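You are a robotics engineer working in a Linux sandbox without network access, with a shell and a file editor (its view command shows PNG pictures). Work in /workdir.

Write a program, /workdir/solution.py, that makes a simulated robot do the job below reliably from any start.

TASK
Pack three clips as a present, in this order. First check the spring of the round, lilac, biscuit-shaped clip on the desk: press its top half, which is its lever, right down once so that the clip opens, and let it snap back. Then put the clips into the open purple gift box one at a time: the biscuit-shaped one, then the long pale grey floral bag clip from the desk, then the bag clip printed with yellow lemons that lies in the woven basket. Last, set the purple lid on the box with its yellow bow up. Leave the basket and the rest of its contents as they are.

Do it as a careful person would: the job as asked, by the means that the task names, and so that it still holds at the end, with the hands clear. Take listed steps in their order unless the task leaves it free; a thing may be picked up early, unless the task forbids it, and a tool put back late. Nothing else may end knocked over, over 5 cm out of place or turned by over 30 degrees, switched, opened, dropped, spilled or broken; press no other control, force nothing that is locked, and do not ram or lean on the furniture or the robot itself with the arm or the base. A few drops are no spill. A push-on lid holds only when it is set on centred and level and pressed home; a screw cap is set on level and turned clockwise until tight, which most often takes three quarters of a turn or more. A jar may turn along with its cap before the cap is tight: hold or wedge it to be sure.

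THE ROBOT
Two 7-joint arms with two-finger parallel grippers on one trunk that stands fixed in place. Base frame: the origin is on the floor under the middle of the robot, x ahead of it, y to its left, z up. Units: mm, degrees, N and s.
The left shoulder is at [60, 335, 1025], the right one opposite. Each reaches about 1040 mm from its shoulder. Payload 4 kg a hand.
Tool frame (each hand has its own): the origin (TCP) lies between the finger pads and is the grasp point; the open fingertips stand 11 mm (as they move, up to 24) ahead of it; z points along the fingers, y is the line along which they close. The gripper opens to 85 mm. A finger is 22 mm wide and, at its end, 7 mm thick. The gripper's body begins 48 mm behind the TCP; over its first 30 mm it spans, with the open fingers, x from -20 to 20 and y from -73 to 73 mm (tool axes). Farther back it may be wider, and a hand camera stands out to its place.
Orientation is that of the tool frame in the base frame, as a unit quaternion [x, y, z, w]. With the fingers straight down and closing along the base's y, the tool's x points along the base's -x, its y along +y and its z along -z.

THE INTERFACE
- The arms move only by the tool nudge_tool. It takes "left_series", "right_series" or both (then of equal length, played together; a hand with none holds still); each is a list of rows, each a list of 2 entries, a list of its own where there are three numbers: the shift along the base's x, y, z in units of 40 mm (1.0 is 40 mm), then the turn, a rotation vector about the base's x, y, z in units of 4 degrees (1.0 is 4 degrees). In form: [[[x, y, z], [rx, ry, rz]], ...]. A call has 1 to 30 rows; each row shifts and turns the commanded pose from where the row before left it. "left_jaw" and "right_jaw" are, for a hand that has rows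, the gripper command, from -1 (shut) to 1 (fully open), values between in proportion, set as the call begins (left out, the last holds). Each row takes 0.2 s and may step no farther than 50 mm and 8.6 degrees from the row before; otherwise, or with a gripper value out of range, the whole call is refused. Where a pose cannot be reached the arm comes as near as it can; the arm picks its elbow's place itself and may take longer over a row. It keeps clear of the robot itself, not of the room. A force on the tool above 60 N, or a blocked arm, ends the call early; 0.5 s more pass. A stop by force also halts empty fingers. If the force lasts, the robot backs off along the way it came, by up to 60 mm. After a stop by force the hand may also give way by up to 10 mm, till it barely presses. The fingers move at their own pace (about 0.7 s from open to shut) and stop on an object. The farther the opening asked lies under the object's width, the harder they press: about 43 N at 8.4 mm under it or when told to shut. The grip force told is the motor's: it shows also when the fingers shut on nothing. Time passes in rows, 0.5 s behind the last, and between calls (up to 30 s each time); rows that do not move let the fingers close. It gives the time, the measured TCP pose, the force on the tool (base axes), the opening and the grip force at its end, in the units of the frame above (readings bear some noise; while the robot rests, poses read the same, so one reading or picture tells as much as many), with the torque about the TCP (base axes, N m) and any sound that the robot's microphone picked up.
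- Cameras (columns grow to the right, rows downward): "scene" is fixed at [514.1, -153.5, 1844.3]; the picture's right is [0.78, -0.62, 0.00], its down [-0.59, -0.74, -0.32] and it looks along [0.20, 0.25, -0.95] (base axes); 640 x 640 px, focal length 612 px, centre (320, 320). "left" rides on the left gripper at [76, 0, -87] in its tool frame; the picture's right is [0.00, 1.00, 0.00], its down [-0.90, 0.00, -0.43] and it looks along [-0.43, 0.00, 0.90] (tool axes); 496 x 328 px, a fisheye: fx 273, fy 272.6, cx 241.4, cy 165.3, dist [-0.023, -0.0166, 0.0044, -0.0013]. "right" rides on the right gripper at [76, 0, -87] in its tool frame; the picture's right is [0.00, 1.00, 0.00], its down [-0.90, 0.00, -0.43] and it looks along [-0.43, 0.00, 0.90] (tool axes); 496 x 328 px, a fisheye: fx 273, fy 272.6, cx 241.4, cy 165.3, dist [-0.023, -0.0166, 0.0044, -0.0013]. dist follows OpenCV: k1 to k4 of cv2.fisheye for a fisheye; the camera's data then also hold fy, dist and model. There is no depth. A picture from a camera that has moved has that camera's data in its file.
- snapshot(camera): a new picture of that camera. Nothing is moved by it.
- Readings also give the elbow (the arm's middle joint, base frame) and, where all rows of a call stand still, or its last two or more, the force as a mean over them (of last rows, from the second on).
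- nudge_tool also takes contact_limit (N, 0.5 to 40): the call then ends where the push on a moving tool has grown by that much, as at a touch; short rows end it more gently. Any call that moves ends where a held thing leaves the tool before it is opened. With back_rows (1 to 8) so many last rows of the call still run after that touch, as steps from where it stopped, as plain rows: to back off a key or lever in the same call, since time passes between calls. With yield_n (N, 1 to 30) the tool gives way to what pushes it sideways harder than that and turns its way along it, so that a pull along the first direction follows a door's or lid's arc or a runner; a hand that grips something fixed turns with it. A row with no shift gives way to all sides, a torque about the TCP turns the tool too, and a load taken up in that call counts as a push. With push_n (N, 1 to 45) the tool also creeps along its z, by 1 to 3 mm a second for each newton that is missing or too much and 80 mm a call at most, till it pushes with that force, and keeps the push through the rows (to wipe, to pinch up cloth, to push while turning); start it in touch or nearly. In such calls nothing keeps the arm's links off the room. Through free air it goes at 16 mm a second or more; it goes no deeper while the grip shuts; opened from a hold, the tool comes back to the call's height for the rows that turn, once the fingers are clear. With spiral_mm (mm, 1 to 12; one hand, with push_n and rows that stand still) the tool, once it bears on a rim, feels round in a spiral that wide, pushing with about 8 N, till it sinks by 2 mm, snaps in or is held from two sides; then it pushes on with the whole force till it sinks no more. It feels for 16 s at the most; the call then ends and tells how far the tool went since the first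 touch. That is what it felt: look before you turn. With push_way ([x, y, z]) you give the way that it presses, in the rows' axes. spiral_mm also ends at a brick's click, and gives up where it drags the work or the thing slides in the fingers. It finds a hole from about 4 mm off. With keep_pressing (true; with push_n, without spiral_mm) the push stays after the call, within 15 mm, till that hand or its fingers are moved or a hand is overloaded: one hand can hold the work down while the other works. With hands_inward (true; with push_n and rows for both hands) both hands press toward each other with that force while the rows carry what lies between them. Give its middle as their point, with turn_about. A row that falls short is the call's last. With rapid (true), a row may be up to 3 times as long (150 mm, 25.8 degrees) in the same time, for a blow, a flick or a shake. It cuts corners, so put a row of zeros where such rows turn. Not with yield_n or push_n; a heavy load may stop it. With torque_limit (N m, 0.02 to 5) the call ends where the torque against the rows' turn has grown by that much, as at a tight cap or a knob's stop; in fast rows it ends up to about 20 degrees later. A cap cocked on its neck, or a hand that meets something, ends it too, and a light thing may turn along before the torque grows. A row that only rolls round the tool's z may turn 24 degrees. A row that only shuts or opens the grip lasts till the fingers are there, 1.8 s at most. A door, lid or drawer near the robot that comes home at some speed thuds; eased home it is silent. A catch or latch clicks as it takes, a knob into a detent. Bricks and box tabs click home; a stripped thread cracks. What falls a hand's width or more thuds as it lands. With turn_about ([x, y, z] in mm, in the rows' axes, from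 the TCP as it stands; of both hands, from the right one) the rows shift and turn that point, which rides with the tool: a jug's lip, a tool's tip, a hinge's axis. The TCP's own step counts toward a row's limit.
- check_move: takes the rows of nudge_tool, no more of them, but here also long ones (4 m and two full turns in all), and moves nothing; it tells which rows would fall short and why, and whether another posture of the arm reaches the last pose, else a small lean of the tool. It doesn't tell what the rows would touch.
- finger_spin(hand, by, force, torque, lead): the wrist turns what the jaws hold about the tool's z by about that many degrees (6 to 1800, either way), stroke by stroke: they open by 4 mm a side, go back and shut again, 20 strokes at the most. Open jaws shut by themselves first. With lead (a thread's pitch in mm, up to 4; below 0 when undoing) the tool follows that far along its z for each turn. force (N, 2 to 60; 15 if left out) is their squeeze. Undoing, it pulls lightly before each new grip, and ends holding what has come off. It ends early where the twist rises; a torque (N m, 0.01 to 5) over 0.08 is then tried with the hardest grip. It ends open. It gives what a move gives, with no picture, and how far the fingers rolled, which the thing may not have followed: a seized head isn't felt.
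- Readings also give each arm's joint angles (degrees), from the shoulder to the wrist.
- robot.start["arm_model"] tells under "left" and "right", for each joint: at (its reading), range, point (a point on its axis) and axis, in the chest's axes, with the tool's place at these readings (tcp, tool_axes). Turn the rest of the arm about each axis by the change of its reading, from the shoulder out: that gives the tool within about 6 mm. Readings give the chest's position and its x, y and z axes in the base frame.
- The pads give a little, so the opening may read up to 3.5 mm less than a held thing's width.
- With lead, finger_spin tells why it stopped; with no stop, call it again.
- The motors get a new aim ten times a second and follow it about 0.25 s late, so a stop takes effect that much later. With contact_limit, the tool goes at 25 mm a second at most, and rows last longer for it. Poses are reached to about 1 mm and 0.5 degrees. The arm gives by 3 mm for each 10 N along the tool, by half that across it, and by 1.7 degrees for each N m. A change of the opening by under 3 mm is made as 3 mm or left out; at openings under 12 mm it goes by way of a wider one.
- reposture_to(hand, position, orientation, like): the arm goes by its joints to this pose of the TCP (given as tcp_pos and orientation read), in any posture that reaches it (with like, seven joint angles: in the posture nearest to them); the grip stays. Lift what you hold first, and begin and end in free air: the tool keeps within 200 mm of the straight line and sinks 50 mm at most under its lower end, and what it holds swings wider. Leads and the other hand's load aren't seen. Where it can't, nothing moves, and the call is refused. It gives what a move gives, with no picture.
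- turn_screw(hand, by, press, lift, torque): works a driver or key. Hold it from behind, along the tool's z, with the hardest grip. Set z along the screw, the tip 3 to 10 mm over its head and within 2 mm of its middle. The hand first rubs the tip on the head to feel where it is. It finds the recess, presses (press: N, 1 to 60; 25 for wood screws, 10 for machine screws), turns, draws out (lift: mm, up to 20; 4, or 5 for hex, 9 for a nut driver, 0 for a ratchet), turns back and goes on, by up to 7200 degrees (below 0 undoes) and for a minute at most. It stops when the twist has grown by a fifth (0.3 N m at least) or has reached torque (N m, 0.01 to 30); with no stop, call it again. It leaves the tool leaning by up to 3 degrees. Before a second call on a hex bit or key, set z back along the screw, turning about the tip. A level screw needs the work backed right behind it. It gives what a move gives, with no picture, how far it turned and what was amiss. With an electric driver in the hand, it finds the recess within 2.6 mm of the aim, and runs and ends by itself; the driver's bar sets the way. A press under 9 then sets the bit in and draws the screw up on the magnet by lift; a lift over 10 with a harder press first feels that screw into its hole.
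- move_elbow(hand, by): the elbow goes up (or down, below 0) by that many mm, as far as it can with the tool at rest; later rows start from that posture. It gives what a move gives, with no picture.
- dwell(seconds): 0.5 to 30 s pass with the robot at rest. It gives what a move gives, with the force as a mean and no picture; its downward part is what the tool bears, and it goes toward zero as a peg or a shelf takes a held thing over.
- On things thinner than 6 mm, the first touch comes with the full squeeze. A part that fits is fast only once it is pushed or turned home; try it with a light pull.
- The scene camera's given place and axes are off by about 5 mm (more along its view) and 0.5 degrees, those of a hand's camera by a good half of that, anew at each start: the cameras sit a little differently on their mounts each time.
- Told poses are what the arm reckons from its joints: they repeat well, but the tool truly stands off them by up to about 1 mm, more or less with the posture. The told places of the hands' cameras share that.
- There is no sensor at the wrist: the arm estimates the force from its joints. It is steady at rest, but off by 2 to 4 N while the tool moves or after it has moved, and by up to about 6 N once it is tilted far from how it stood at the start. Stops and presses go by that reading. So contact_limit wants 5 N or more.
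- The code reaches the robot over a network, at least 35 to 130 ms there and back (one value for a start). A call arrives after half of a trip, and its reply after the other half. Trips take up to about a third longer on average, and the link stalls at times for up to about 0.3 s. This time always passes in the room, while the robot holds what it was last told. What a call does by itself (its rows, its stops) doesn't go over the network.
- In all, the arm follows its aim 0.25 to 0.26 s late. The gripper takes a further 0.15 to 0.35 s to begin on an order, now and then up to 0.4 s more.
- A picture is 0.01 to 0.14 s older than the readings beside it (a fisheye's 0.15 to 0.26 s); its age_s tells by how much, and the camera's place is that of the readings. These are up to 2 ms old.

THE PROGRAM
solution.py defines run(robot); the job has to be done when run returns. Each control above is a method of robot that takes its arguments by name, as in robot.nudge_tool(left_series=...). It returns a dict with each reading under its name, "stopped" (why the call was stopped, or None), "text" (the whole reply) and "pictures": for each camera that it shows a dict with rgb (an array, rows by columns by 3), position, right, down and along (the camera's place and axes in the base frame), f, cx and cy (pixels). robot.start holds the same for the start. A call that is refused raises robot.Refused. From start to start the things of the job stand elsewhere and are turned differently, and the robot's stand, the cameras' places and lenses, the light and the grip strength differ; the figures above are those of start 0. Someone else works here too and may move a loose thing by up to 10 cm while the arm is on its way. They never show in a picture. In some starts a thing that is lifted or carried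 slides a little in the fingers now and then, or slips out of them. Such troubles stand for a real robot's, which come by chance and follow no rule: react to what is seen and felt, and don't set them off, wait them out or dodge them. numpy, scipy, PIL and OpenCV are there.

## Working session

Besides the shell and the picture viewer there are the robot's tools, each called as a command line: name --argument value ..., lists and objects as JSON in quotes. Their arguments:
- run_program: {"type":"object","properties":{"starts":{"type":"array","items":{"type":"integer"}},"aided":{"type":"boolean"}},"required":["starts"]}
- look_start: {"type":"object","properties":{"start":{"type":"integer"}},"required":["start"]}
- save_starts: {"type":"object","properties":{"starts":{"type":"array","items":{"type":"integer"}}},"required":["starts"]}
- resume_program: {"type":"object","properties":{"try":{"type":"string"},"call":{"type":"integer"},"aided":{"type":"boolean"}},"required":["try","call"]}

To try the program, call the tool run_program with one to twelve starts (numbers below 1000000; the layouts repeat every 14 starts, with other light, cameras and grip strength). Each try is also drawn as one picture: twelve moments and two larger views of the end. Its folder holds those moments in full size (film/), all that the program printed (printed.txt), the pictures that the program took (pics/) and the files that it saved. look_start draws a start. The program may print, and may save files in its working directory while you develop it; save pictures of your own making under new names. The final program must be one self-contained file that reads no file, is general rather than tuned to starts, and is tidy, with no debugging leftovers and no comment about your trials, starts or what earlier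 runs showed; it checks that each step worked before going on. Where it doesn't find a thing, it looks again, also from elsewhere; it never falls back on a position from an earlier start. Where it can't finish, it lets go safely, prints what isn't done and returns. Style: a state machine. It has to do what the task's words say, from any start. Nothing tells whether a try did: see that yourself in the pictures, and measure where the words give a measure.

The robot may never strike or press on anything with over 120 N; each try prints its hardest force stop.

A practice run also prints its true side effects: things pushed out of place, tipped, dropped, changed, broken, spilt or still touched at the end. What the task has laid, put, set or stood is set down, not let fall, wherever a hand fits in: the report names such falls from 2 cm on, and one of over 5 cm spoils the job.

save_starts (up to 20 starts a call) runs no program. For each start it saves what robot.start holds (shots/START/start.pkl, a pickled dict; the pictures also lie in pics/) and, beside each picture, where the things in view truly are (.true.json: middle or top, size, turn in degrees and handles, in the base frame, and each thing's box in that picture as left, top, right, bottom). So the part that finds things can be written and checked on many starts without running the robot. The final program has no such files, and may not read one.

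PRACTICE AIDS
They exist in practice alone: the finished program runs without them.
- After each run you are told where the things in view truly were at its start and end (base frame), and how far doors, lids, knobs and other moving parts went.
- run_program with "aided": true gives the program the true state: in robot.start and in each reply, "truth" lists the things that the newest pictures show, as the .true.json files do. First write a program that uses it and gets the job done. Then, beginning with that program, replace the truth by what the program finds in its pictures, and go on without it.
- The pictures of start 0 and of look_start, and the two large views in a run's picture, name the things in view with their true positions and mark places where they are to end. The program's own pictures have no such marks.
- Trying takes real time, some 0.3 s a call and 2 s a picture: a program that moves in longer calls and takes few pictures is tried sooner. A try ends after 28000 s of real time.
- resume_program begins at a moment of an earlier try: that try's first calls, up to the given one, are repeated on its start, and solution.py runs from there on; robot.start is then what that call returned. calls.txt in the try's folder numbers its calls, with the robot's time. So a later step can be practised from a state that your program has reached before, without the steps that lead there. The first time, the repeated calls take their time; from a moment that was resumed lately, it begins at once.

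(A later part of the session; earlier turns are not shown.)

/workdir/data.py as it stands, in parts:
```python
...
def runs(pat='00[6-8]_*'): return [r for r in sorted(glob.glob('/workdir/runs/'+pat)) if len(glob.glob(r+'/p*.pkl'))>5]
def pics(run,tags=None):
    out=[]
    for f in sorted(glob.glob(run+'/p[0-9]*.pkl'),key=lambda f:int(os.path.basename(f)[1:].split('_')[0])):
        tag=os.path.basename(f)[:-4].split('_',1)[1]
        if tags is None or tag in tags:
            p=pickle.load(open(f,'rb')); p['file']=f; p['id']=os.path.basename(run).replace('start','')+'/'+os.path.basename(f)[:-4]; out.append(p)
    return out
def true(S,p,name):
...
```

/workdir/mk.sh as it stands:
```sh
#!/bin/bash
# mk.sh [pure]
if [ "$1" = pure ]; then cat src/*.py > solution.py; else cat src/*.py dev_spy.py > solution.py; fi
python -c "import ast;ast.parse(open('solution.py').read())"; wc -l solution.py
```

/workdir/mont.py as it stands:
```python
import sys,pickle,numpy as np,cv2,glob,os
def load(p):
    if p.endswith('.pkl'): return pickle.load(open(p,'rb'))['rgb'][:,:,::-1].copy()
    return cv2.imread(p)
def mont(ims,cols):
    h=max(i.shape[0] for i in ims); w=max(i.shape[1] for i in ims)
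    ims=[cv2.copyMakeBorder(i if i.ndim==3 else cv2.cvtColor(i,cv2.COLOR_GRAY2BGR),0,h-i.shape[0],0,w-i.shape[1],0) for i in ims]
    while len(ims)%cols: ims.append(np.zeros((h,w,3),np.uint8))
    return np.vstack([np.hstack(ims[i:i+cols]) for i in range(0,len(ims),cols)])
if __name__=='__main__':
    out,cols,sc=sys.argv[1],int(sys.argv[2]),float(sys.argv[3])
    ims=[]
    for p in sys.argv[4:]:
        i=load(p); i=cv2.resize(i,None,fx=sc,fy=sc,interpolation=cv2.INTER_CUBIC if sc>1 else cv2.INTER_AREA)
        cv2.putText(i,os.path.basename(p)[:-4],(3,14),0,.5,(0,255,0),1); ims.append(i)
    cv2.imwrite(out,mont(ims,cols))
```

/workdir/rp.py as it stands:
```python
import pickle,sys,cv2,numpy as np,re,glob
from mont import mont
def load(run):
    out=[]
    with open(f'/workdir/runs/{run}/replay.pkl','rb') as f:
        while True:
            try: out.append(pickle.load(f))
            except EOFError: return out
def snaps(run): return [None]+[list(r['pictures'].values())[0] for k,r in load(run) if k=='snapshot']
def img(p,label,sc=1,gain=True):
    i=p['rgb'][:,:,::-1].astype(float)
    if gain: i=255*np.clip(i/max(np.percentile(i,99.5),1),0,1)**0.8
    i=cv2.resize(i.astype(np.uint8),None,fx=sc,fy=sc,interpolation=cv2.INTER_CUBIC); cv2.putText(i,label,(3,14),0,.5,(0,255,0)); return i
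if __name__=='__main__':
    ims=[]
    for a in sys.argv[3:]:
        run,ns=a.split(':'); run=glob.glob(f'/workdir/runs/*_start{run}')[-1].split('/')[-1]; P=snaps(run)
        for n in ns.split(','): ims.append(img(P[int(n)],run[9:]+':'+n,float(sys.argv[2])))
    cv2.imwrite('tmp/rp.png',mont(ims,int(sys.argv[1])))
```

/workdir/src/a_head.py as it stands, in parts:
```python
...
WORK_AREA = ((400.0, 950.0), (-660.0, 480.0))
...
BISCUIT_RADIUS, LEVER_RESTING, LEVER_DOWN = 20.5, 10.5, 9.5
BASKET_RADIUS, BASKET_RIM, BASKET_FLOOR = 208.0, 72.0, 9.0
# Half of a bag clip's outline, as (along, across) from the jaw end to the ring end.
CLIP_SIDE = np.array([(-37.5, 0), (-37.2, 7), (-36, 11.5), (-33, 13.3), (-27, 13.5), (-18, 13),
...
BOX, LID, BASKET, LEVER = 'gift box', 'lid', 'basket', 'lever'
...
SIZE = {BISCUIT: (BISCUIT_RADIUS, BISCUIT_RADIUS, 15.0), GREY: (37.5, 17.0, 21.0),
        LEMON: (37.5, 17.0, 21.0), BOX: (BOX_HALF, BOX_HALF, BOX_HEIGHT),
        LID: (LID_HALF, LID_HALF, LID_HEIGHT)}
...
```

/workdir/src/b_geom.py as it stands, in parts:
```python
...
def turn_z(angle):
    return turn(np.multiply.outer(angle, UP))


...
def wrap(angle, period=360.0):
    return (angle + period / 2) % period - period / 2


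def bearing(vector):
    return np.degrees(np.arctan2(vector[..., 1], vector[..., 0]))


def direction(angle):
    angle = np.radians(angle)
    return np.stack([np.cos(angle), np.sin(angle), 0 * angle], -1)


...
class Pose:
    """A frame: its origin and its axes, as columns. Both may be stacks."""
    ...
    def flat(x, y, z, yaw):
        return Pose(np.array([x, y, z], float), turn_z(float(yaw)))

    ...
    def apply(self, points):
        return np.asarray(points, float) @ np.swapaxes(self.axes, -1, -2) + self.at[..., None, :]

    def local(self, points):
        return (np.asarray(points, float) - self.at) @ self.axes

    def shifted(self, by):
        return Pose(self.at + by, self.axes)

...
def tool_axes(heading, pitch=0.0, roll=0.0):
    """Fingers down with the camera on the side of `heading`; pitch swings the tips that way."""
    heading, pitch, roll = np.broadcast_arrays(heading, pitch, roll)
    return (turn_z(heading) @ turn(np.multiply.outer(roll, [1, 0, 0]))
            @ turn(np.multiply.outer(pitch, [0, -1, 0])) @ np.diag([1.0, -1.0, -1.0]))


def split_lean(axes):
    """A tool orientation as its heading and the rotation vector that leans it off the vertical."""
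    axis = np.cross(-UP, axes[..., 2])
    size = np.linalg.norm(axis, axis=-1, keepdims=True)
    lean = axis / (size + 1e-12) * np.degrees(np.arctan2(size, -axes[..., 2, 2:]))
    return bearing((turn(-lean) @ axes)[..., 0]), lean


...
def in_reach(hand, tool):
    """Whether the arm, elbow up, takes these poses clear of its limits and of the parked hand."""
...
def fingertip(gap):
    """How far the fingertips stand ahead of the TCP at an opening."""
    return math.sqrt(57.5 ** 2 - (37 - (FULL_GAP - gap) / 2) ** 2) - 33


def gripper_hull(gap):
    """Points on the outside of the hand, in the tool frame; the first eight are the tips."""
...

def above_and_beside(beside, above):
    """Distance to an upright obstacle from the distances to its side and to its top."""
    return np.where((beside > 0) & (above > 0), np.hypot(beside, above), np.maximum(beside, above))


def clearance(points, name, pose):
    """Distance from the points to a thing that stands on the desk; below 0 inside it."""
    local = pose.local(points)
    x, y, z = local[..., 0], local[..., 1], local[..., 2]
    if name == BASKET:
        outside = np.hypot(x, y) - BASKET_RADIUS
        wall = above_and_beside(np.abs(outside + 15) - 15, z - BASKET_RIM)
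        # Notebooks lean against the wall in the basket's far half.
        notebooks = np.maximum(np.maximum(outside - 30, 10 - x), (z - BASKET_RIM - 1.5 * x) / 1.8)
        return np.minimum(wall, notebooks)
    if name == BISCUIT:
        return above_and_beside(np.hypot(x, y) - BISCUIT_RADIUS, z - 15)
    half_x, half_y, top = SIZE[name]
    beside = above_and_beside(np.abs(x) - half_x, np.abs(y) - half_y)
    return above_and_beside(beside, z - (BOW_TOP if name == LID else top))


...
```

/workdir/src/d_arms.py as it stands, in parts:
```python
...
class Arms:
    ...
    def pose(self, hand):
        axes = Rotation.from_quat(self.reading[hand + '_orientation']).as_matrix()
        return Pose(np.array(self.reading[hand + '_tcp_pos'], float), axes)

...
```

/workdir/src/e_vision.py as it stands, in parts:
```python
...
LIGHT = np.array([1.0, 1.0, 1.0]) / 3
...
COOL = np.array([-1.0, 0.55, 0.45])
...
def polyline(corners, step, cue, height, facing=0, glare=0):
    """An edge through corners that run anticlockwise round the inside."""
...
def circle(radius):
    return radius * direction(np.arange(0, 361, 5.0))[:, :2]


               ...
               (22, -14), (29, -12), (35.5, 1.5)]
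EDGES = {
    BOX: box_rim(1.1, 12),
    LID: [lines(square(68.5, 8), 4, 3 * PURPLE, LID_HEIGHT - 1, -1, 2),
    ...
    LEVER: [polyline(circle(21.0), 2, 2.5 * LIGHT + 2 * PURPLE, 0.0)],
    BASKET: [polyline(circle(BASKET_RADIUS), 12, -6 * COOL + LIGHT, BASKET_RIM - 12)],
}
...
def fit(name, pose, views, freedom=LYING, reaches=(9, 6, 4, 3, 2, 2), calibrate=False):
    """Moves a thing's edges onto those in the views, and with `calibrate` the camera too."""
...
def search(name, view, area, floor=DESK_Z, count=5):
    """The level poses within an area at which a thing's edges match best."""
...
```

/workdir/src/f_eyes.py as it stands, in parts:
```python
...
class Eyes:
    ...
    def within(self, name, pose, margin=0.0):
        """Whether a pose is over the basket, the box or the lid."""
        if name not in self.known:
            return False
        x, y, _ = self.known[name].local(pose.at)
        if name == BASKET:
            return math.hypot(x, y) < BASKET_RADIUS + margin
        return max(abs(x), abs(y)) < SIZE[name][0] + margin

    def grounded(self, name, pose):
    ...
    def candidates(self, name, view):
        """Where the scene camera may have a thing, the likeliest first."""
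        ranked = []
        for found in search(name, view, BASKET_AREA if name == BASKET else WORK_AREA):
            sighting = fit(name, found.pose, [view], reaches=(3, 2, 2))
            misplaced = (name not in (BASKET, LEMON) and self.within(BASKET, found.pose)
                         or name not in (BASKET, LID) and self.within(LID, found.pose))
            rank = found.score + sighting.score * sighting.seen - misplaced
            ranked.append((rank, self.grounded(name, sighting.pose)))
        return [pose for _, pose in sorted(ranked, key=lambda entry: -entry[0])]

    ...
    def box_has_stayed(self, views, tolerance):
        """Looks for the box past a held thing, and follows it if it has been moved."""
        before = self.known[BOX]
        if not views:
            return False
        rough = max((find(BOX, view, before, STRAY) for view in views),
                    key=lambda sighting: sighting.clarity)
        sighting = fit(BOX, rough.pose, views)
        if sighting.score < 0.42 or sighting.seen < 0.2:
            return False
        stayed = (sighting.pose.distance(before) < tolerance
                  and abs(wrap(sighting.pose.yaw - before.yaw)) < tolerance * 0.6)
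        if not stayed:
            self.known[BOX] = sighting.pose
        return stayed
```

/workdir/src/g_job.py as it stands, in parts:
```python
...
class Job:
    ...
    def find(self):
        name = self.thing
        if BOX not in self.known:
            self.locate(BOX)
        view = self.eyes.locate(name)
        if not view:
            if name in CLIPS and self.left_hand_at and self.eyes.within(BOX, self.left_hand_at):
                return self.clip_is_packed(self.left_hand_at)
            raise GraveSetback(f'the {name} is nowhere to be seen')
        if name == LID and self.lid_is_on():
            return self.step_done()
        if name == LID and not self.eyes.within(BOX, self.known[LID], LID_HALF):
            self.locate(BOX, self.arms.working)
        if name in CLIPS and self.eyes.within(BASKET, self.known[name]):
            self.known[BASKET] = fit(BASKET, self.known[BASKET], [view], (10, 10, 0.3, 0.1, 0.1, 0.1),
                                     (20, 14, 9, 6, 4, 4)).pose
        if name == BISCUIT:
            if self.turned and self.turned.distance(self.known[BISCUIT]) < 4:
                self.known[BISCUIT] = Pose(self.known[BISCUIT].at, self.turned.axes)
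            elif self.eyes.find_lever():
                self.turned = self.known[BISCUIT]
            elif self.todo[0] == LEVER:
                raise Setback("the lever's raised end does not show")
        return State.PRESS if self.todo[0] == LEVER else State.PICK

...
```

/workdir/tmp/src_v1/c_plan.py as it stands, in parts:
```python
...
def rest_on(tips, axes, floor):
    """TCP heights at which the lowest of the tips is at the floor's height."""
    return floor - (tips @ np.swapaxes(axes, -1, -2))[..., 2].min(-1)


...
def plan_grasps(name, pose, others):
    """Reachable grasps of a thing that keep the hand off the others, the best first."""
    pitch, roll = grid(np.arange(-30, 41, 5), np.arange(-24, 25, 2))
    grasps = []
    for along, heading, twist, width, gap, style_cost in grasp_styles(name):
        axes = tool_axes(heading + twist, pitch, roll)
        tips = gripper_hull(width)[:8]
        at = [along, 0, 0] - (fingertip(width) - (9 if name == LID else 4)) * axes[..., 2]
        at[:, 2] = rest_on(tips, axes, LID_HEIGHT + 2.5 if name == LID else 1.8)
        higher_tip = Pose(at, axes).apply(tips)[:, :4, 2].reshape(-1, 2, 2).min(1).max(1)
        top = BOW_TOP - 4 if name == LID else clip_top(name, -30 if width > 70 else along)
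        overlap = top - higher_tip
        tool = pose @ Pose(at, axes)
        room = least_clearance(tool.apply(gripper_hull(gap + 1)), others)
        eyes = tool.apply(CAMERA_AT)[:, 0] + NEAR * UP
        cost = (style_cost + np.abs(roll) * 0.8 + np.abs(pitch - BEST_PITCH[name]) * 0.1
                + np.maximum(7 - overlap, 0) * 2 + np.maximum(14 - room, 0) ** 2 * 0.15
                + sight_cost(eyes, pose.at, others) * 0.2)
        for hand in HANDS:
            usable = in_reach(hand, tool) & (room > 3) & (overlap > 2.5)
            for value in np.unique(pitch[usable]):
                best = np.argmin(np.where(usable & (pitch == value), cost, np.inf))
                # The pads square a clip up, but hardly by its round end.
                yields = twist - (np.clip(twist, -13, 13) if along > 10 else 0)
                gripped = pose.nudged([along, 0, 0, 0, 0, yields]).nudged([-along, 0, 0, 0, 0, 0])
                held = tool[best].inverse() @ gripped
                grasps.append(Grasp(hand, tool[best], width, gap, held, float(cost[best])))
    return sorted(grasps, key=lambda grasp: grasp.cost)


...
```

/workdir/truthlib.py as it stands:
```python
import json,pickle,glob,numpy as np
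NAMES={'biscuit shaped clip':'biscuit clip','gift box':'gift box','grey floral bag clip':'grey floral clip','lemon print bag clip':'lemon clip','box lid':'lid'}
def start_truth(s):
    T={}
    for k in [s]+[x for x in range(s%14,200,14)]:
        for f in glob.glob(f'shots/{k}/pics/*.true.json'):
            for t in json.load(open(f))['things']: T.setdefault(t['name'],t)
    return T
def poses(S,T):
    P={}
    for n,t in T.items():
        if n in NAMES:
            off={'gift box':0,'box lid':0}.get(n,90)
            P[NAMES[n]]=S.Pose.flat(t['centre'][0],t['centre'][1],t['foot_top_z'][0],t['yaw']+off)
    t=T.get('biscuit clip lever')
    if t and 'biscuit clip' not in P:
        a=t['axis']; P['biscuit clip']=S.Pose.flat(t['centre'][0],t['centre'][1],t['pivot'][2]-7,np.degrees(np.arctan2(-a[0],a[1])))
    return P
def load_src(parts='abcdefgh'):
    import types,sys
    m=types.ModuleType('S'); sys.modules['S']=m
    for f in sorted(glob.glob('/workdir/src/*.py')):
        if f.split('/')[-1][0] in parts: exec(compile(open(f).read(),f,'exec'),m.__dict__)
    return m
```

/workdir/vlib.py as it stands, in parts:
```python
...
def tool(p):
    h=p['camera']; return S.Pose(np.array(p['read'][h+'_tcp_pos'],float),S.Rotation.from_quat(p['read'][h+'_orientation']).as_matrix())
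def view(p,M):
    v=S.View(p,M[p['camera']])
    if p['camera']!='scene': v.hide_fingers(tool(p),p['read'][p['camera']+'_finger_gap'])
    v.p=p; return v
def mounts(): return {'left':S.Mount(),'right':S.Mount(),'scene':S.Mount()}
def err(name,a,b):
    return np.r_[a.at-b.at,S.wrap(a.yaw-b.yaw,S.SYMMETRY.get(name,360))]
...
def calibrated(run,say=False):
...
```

View /workdir/tmp/bk.png

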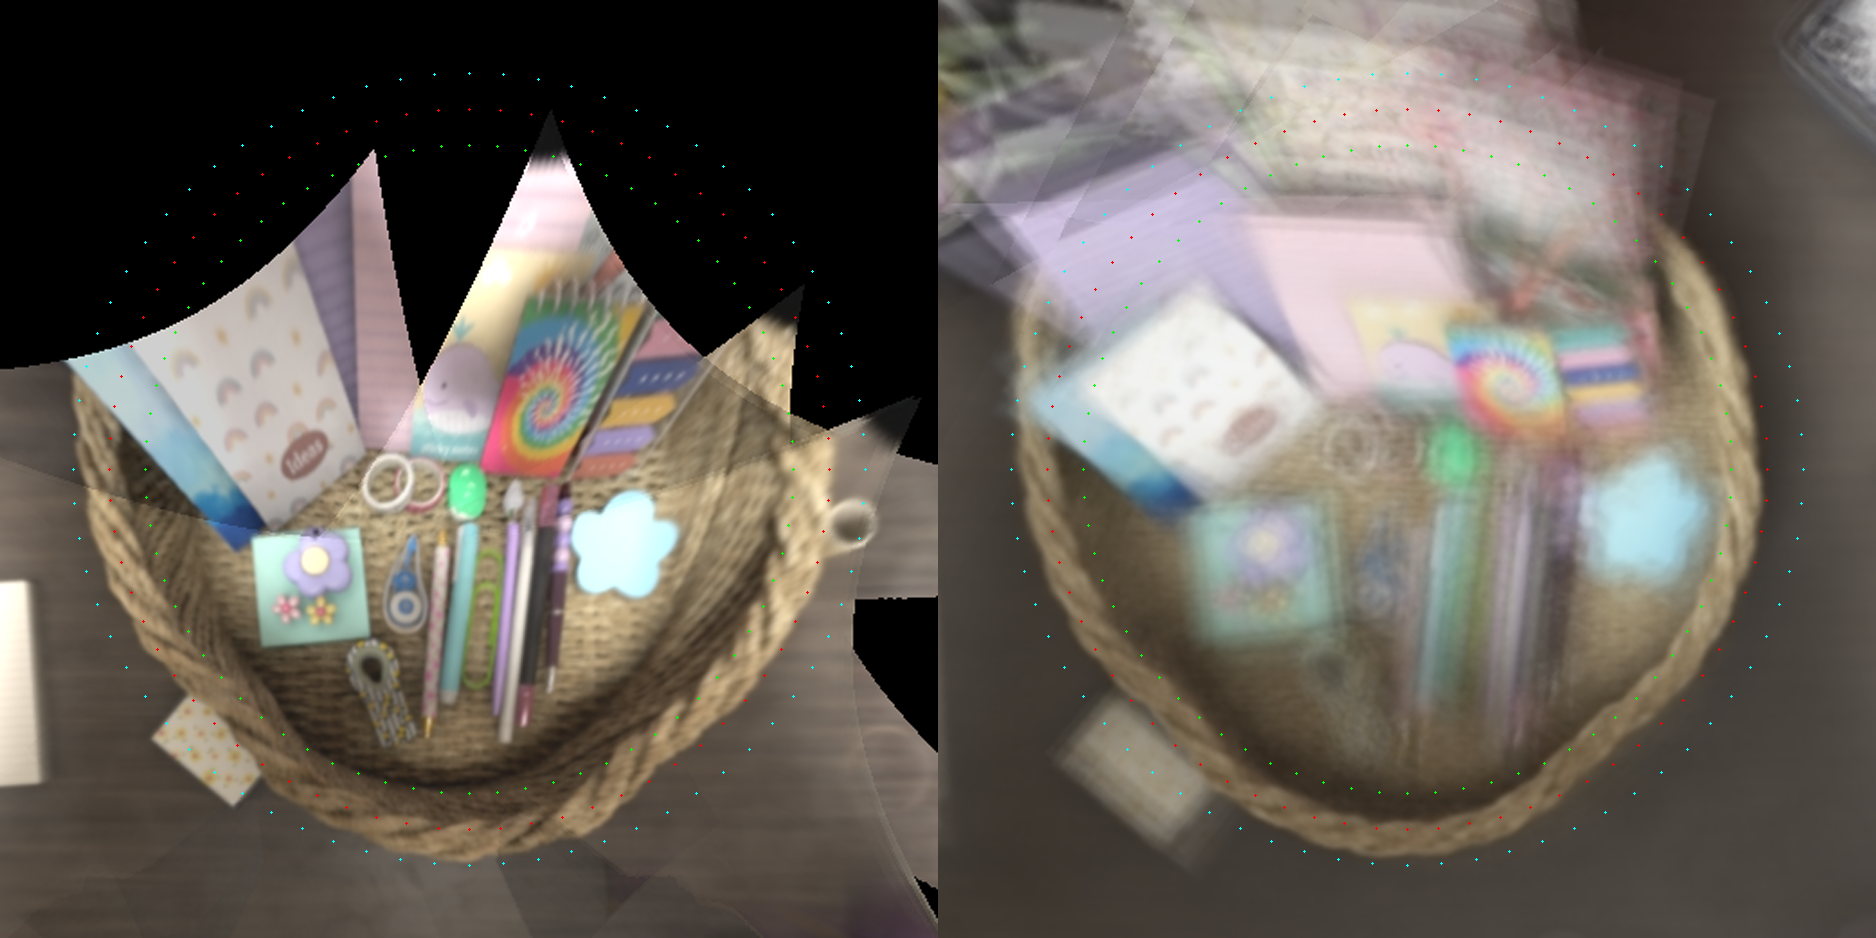

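```bash
cd /workdir && cat > sub.py <<'E'
def sub(p,pairs):
    s=open(p).read()
    for a,b in pairs:
        assert s.count(a)==1,(p,a,s.count(a)); s=s.replace(a,b)
    open(p,'w').write(s)
E
python - <<'E'
from sub import sub
sub('src/a_head.py',[("BASKET_RADIUS, BASKET_RIM, BASKET_FLOOR = 208.0, 72.0, 9.0\n",
"""BASKET_RIM, BASKET_FLOOR = 72.0, 9.0
# The basket's outline, as (bearing, radius).
BASKET_SIDE = np.array([(0, 215), (75, 224), (90, 213), (120, 208), (135, 203), (160, 214), (180, 216),
                        (200, 209), (215, 192), (240, 197), (260, 201), (290, 196), (360, 215)])
""")])
sub('src/b_geom.py',[("""        outside = np.hypot(x, y) - BASKET_RADIUS
        wall = above_and_beside(np.abs(outside + 15) - 15, z - BASKET_RIM)
""","""        outside = np.hypot(x, y) - basket_radius(bearing(local))
        thickness = 23 + 0.3 * np.maximum(55 - z, 0)
        wall = above_and_beside(np.maximum(outside, -outside - thickness), z - BASKET_RIM)
"""),("def above_and_beside(","""def basket_radius(angle):
    return np.interp(angle % 360, *BASKET_SIDE.T)


def above_and_beside("""),])
sub('src/e_vision.py',[("    BASKET: [polyline(circle(BASKET_RADIUS), 12, -6 * COOL + LIGHT, BASKET_RIM - 12)],",
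"    BASKET: [polyline(BASKET_FRONT[:, :2], 8, -6 * COOL + LIGHT, BASKET_RIM - 9)],"),
("EDGES = {\n","BASKET_FRONT = np.array([basket_radius(angle) * direction(angle) for angle in range(70, 300, 5)])\nEDGES = {\n")])
sub('src/f_eyes.py',[("""        x, y, _ = self.known[name].local(pose.at)
        if name == BASKET:
            return math.hypot(x, y) < BASKET_RADIUS + margin
        return max(abs(x), abs(y)) < SIZE[name][0] + margin
""","""        local = self.known[name].local(pose.at)
        if name == BASKET:
            return np.linalg.norm(local[:2]) < basket_radius(bearing(local)) + margin
        return np.abs(local[:2]).max() < SIZE[name][0] + margin
""")])
E
cat > t_bk3.py <<'E'
import vlib; from vlib import *
from truthlib import load_src
S=vlib.S
for r in runs():
    M=calibrated(r)
    for p in pics(r,('lemon',))[:1]:
        t=true(S,p,S.LEMON); b=t.shifted([125,-48,-9]); b=S.Pose.flat(*b.at,0)
        v=view(pics(r,('scene',))[0],mounts()); C=S.search(S.BASKET,v,S.BASKET_AREA); g=S.fit(S.BASKET,C[0].pose,[v],reaches=(3,2,2))
        f=S.fit(S.BASKET,g.pose,[view(p,M)],(15,15,.3,.1,.1,3),(30,20,14,9,6,4,4))
        G=S.plan_grasps(S.LEMON,t,{S.BASKET:f.pose}); hd,l=S.split_lean(G[0].tool.axes)
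        print(r[-7:],t.at[:2],'scene %.2f %.2f'%(C[0].score,C[1].score),err(S.BASKET,g.pose,b)[[0,1,3]].round(),'hand',err(S.BASKET,f.pose,b)[[0,1,3]].round(),'%.2f'%f.score,'rel',round(S.wrap(hd-t.yaw)),(S.turn_z(-hd)@l).round(),'cost %.1f'%G[0].cost)
E
python t_bk3.py
```

```text
_start0 [880. 333.] scene 0.59 0.25 [ 3. 20.  1.] hand [ 2. -3. -2.] 0.45 rel -14 [ 12. -25.   0.] cost 18.7
_start1 [780. 333.] scene 0.61 0.24 [ 1.  6. -0.] hand [-0.  0.  4.] 0.45 rel 0 [ 4. -5.  0.] cost 5.4
start11 [830. 283.] scene 0.58 0.21 [ -4. -17.  -1.] hand [-3. -4. -1.] 0.40 rel -1 [  4. -15.   0.] cost 8.9
_start8 [830. 283.] scene 0.60 0.23 [-14.   7.   1.] hand [-1. -4. -1.] 0.49 rel -12 [  8. -15.   0.] cost 9.7
start10 [880. 283.] scene 0.66 0.24 [7. 2. 4.] hand [-2. -4. -1.] 0.41 rel -14 [ 12. -25.   0.] cost 16.3
start12 [880. 283.] scene 0.72 0.22 [ 6. 10.  3.] hand [-1. -4. -1.] 0.49 rel -14 [ 12. -25.   0.] cost 16.6
_start2 [880. 333.] scene 0.68 0.29 [4. 8. 1.] hand [-3. -4. -2.] 0.46 rel -23 [  6. -20.   0.] cost 14.9
start28 [880. 333.] scene 0.54 0.30 [10.  0.  1.] hand [-3. -6. -2.] 0.42 rel -14 [ 12. -25.   0.] cost 16.7
start29 [780. 333.] scene 0.68 0.25 [4. 3. 1.] hand [-3. -6. -2.] 0.56 rel 0 [ 4. -5.  0.] cost 5.0
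_start3 [780. 233.] scene 0.70 0.18 [-3. -7. -0.] hand [-3. -5. -2.] 0.55 rel 0 [ 0. -5.  0.] cost 5.0
_start4 [830. 283.] scene 0.69 0.21 [-8.  2.  1.] hand [-2. -2. -1.] 0.49 rel -1 [  4. -15.   0.] cost 7.8
_start5 [830. 283.] scene 0.60 0.25 [ 5. 14.  4.] hand [-1. -5. -1.] 0.44 rel -12 [  8. -15.   0.] cost 10.2
_start6 [880. 283.] scene 0.71 0.19 [-2. 12. -0.] hand [-1. -3. -1.] 0.47 rel -14 [ 12. -25.   0.] cost 16.8
_start7 [780. 333.] scene 0.65 0.26 [ 8. 11.  1.] hand [-2. -4. -1.] 0.42 rel 0 [ 4. -5.  0.] cost 5.3
```

```bash
cd /workdir && for s in 100 112 114; do awk '/^FIND \[.lemon/{f=1} /^STOW \[.lemon/{f=0} f' runs/*_start$s/log.txt | grep -E "grasp|Setb|/1[0-9]\.|/2[0-9]\." | cut -c1-150 | head -4; done; for s in 0 2 6 10 12 28; do echo $s; grep -i -h "grasp" runs/00[678]_start$s/printed.txt | grep -i -A0 "left" | tail -1| cut -c1-150; done
cat > t_g.py <<'E'
from rlib import *
t=S.Pose.flat(880,283,769,21); B={S.BASKET:S.Pose.flat(1003,231,760,0)}
for along,width in((19,34),(6,33)):
 for twist in(-22,-11,0):
  for pitch in (15,20,25):
    o=[]
    for roll in (0,4,8,12):
      axes=S.tool_axes(twist,pitch,roll); tips=S.gripper_hull(width)[:8]
      at=np.array([along,0,0.])-(S.fingertip(width)-4)*axes[:,2]; at[2]=S.rest_on(tips,axes,1.8); tool=t@S.Pose(at,axes)
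      H=tool.apply(S.gripper_hull(width+11+abs(twist)*.15)); c=S.clearance(H,S.BASKET,B[S.BASKET]); k=c.argmin()
      o.append('%s%.0f(z%.0f)'%('' if S.in_reach('left',tool) else 'X',c[k],H[k,2]-760))
    print(along,twist,pitch,*o)
E
python t_g.py
```

```text
      grasp left [889.8 335.1 801.1] rel -25 lean [ 12. -25.   0.] gap 47.3 cost 19.2
      grasp left [891.1 336.7 800.5] rel -24 lean [ 10. -25.   0.] gap 47.3 cost 16.6
    230.8 l n6 [890.9, 337.0, 801.7] h-3 l27 F[1.6, 0.2, 3.5] g34.8/22.8 q[35, 31, 51, -13]  
    232.6 l n2 [890.3, 337.1, 828.0] h-3 l27 F[0.6, 0.5, 0.7] g34.8/23.4 q[32, 30, 55, -11]  
    233.9 l n3 [890.3, 337.4, 915.8] h-3 l27 F[-0.1, 0.6, 1.3] g34.8/22.8 q[23, 28, 67, -6]  
      grasp left [891.2 336.  799.7] rel -23 lean [  8. -20.   0.] gap 47.3 cost 14.6
    187.5 l n6 [890.2, 337.3, 801.3] h-3 l22 F[0.9, -1.5, 2.4] g35.6/23.4 q[18, -1, 65, 0]  
    188.4 l n2 [890.4, 336.2, 829.4] h-3 l22 F[0.7, 0.6, 0.1] g35.6/23.4 q[16, -1, 68, 0]  
    190.4 l n3 [890.2, 336.0, 912.5] h-2 l25 F[1.1, -1.4, 0.1] g35.6/23.4 q[16, 0, 71, 0]  
0
2
6
left_grasp_force: 0.1
10
12
left_grasp_force: 0.0
28
19 -22 15 X6(z67) X8(z73) X13(z78) X17(z72)
19 -22 20 X3(z65) X5(z71) X9(z76) X14(z70)
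19 -22 25 0(z63) 2(z69) 5(z74) 10(z79)
19 -11 15 X4(z67) X7(z72) X11(z78) X15(z71)
19 -11 20 X1(z65) X4(z71) X8(z76) X13(z70)
19 -11 25 -1(z63) 2(z68) 5(z74) 10(z78)
19 0 15 X4(z67) X7(z72) X11(z77) X16(z71)
19 0 20 X2(z65) X5(z70) X8(z75) X14(z69)
19 0 25 -0(z63) 2(z68) X5(z73) X10(z78)
6 -22 15 X1(z67) X4(z73) X9(z78) X12(z71)
6 -22 20 -2(z65) 1(z71) 5(z76) 9(z70)
6 -22 25 -5(z63) -3(z69) 2(z74) 6(z68)
6 -11 15 X-1(z67) X1(z72) X7(z77) X10(z71)
6 -11 20 -4(z65) -1(z70) X4(z76) X7(z70)
6 -11 25 -7(z63) -4(z68) 1(z73) 5(z68)
6 0 15 X-3(z66) X1(z72) X6(z77) X9(z71)
6 0 20 X-5(z65) X-2(z70) X3(z75) X7(z69)
6 0 25 -7(z62) -4(z68) 1(z73) X5(z67)
```

```bash
cd /workdir && python - <<'E'
from sub import sub
sub('src/c_plan.py',[("np.maximum(7 - overlap, 0) * 2 + np.maximum(14 - room, 0) ** 2 * 0.15","np.maximum(8 - overlap, 0) * 2 + np.maximum(12 - room, 0) ** 2 * 0.15"),("(overlap > 2.5)","(overlap > 3.5)")])
sub('src/g_job.py',[("""            self.known[BASKET] = fit(BASKET, self.known[BASKET], [view], (10, 10, 0.3, 0.1, 0.1, 0.1),
                                     (20, 14, 9, 6, 4, 4)).pose
""","""            self.known[BASKET] = fit(BASKET, self.known[BASKET], [view], (15, 15, 0.3, 0.1, 0.1, 3),
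                                     (30, 20, 14, 9, 6, 4, 4)).pose
""")])
sub('src/f_eyes.py',[("if sighting.score < 0.42 or sighting.seen < 0.2:","if sighting.score < 0.38 or sighting.seen < 0.2:"),
("BASKET_AREA if name == BASKET else WORK_AREA):","BASKET_AREA if name == BASKET else WORK_AREA, count=8):")])
E
python t_bk3.py | cut -c1-22,85-; ./mk.sh
```

```text
_start0 [880. 333.] sc 6. -20.   0.] cost 16.1
_start1 [780. 333.] sc -5.  0.] cost 3.7
start11 [830. 283.] sc[  4. -15.   0.] cost 5.8
_start8 [830. 283.] sc[  4. -15.   0.] cost 7.6
start10 [880. 283.] sc -25.   0.] cost 14.7
start12 [880. 283.] sc10. -25.   0.] cost 15.0
_start2 [880. 333.] sc -20.   0.] cost 12.0
start28 [880. 333.] sc 6. -20.   0.] cost 13.7
start29 [780. 333.] sc.  0.] cost 3.4
_start3 [780. 233.] sc -5.  0.] cost 2.5
_start4 [830. 283.] sc4. -15.   0.] cost 5.1
_start5 [830. 283.] sc4. -15.   0.] cost 8.7
_start6 [880. 283.] sc10. -25.   0.] cost 15.2
_start7 [780. 333.] sc -5.  0.] cost 3.7
1626 solution.py
```

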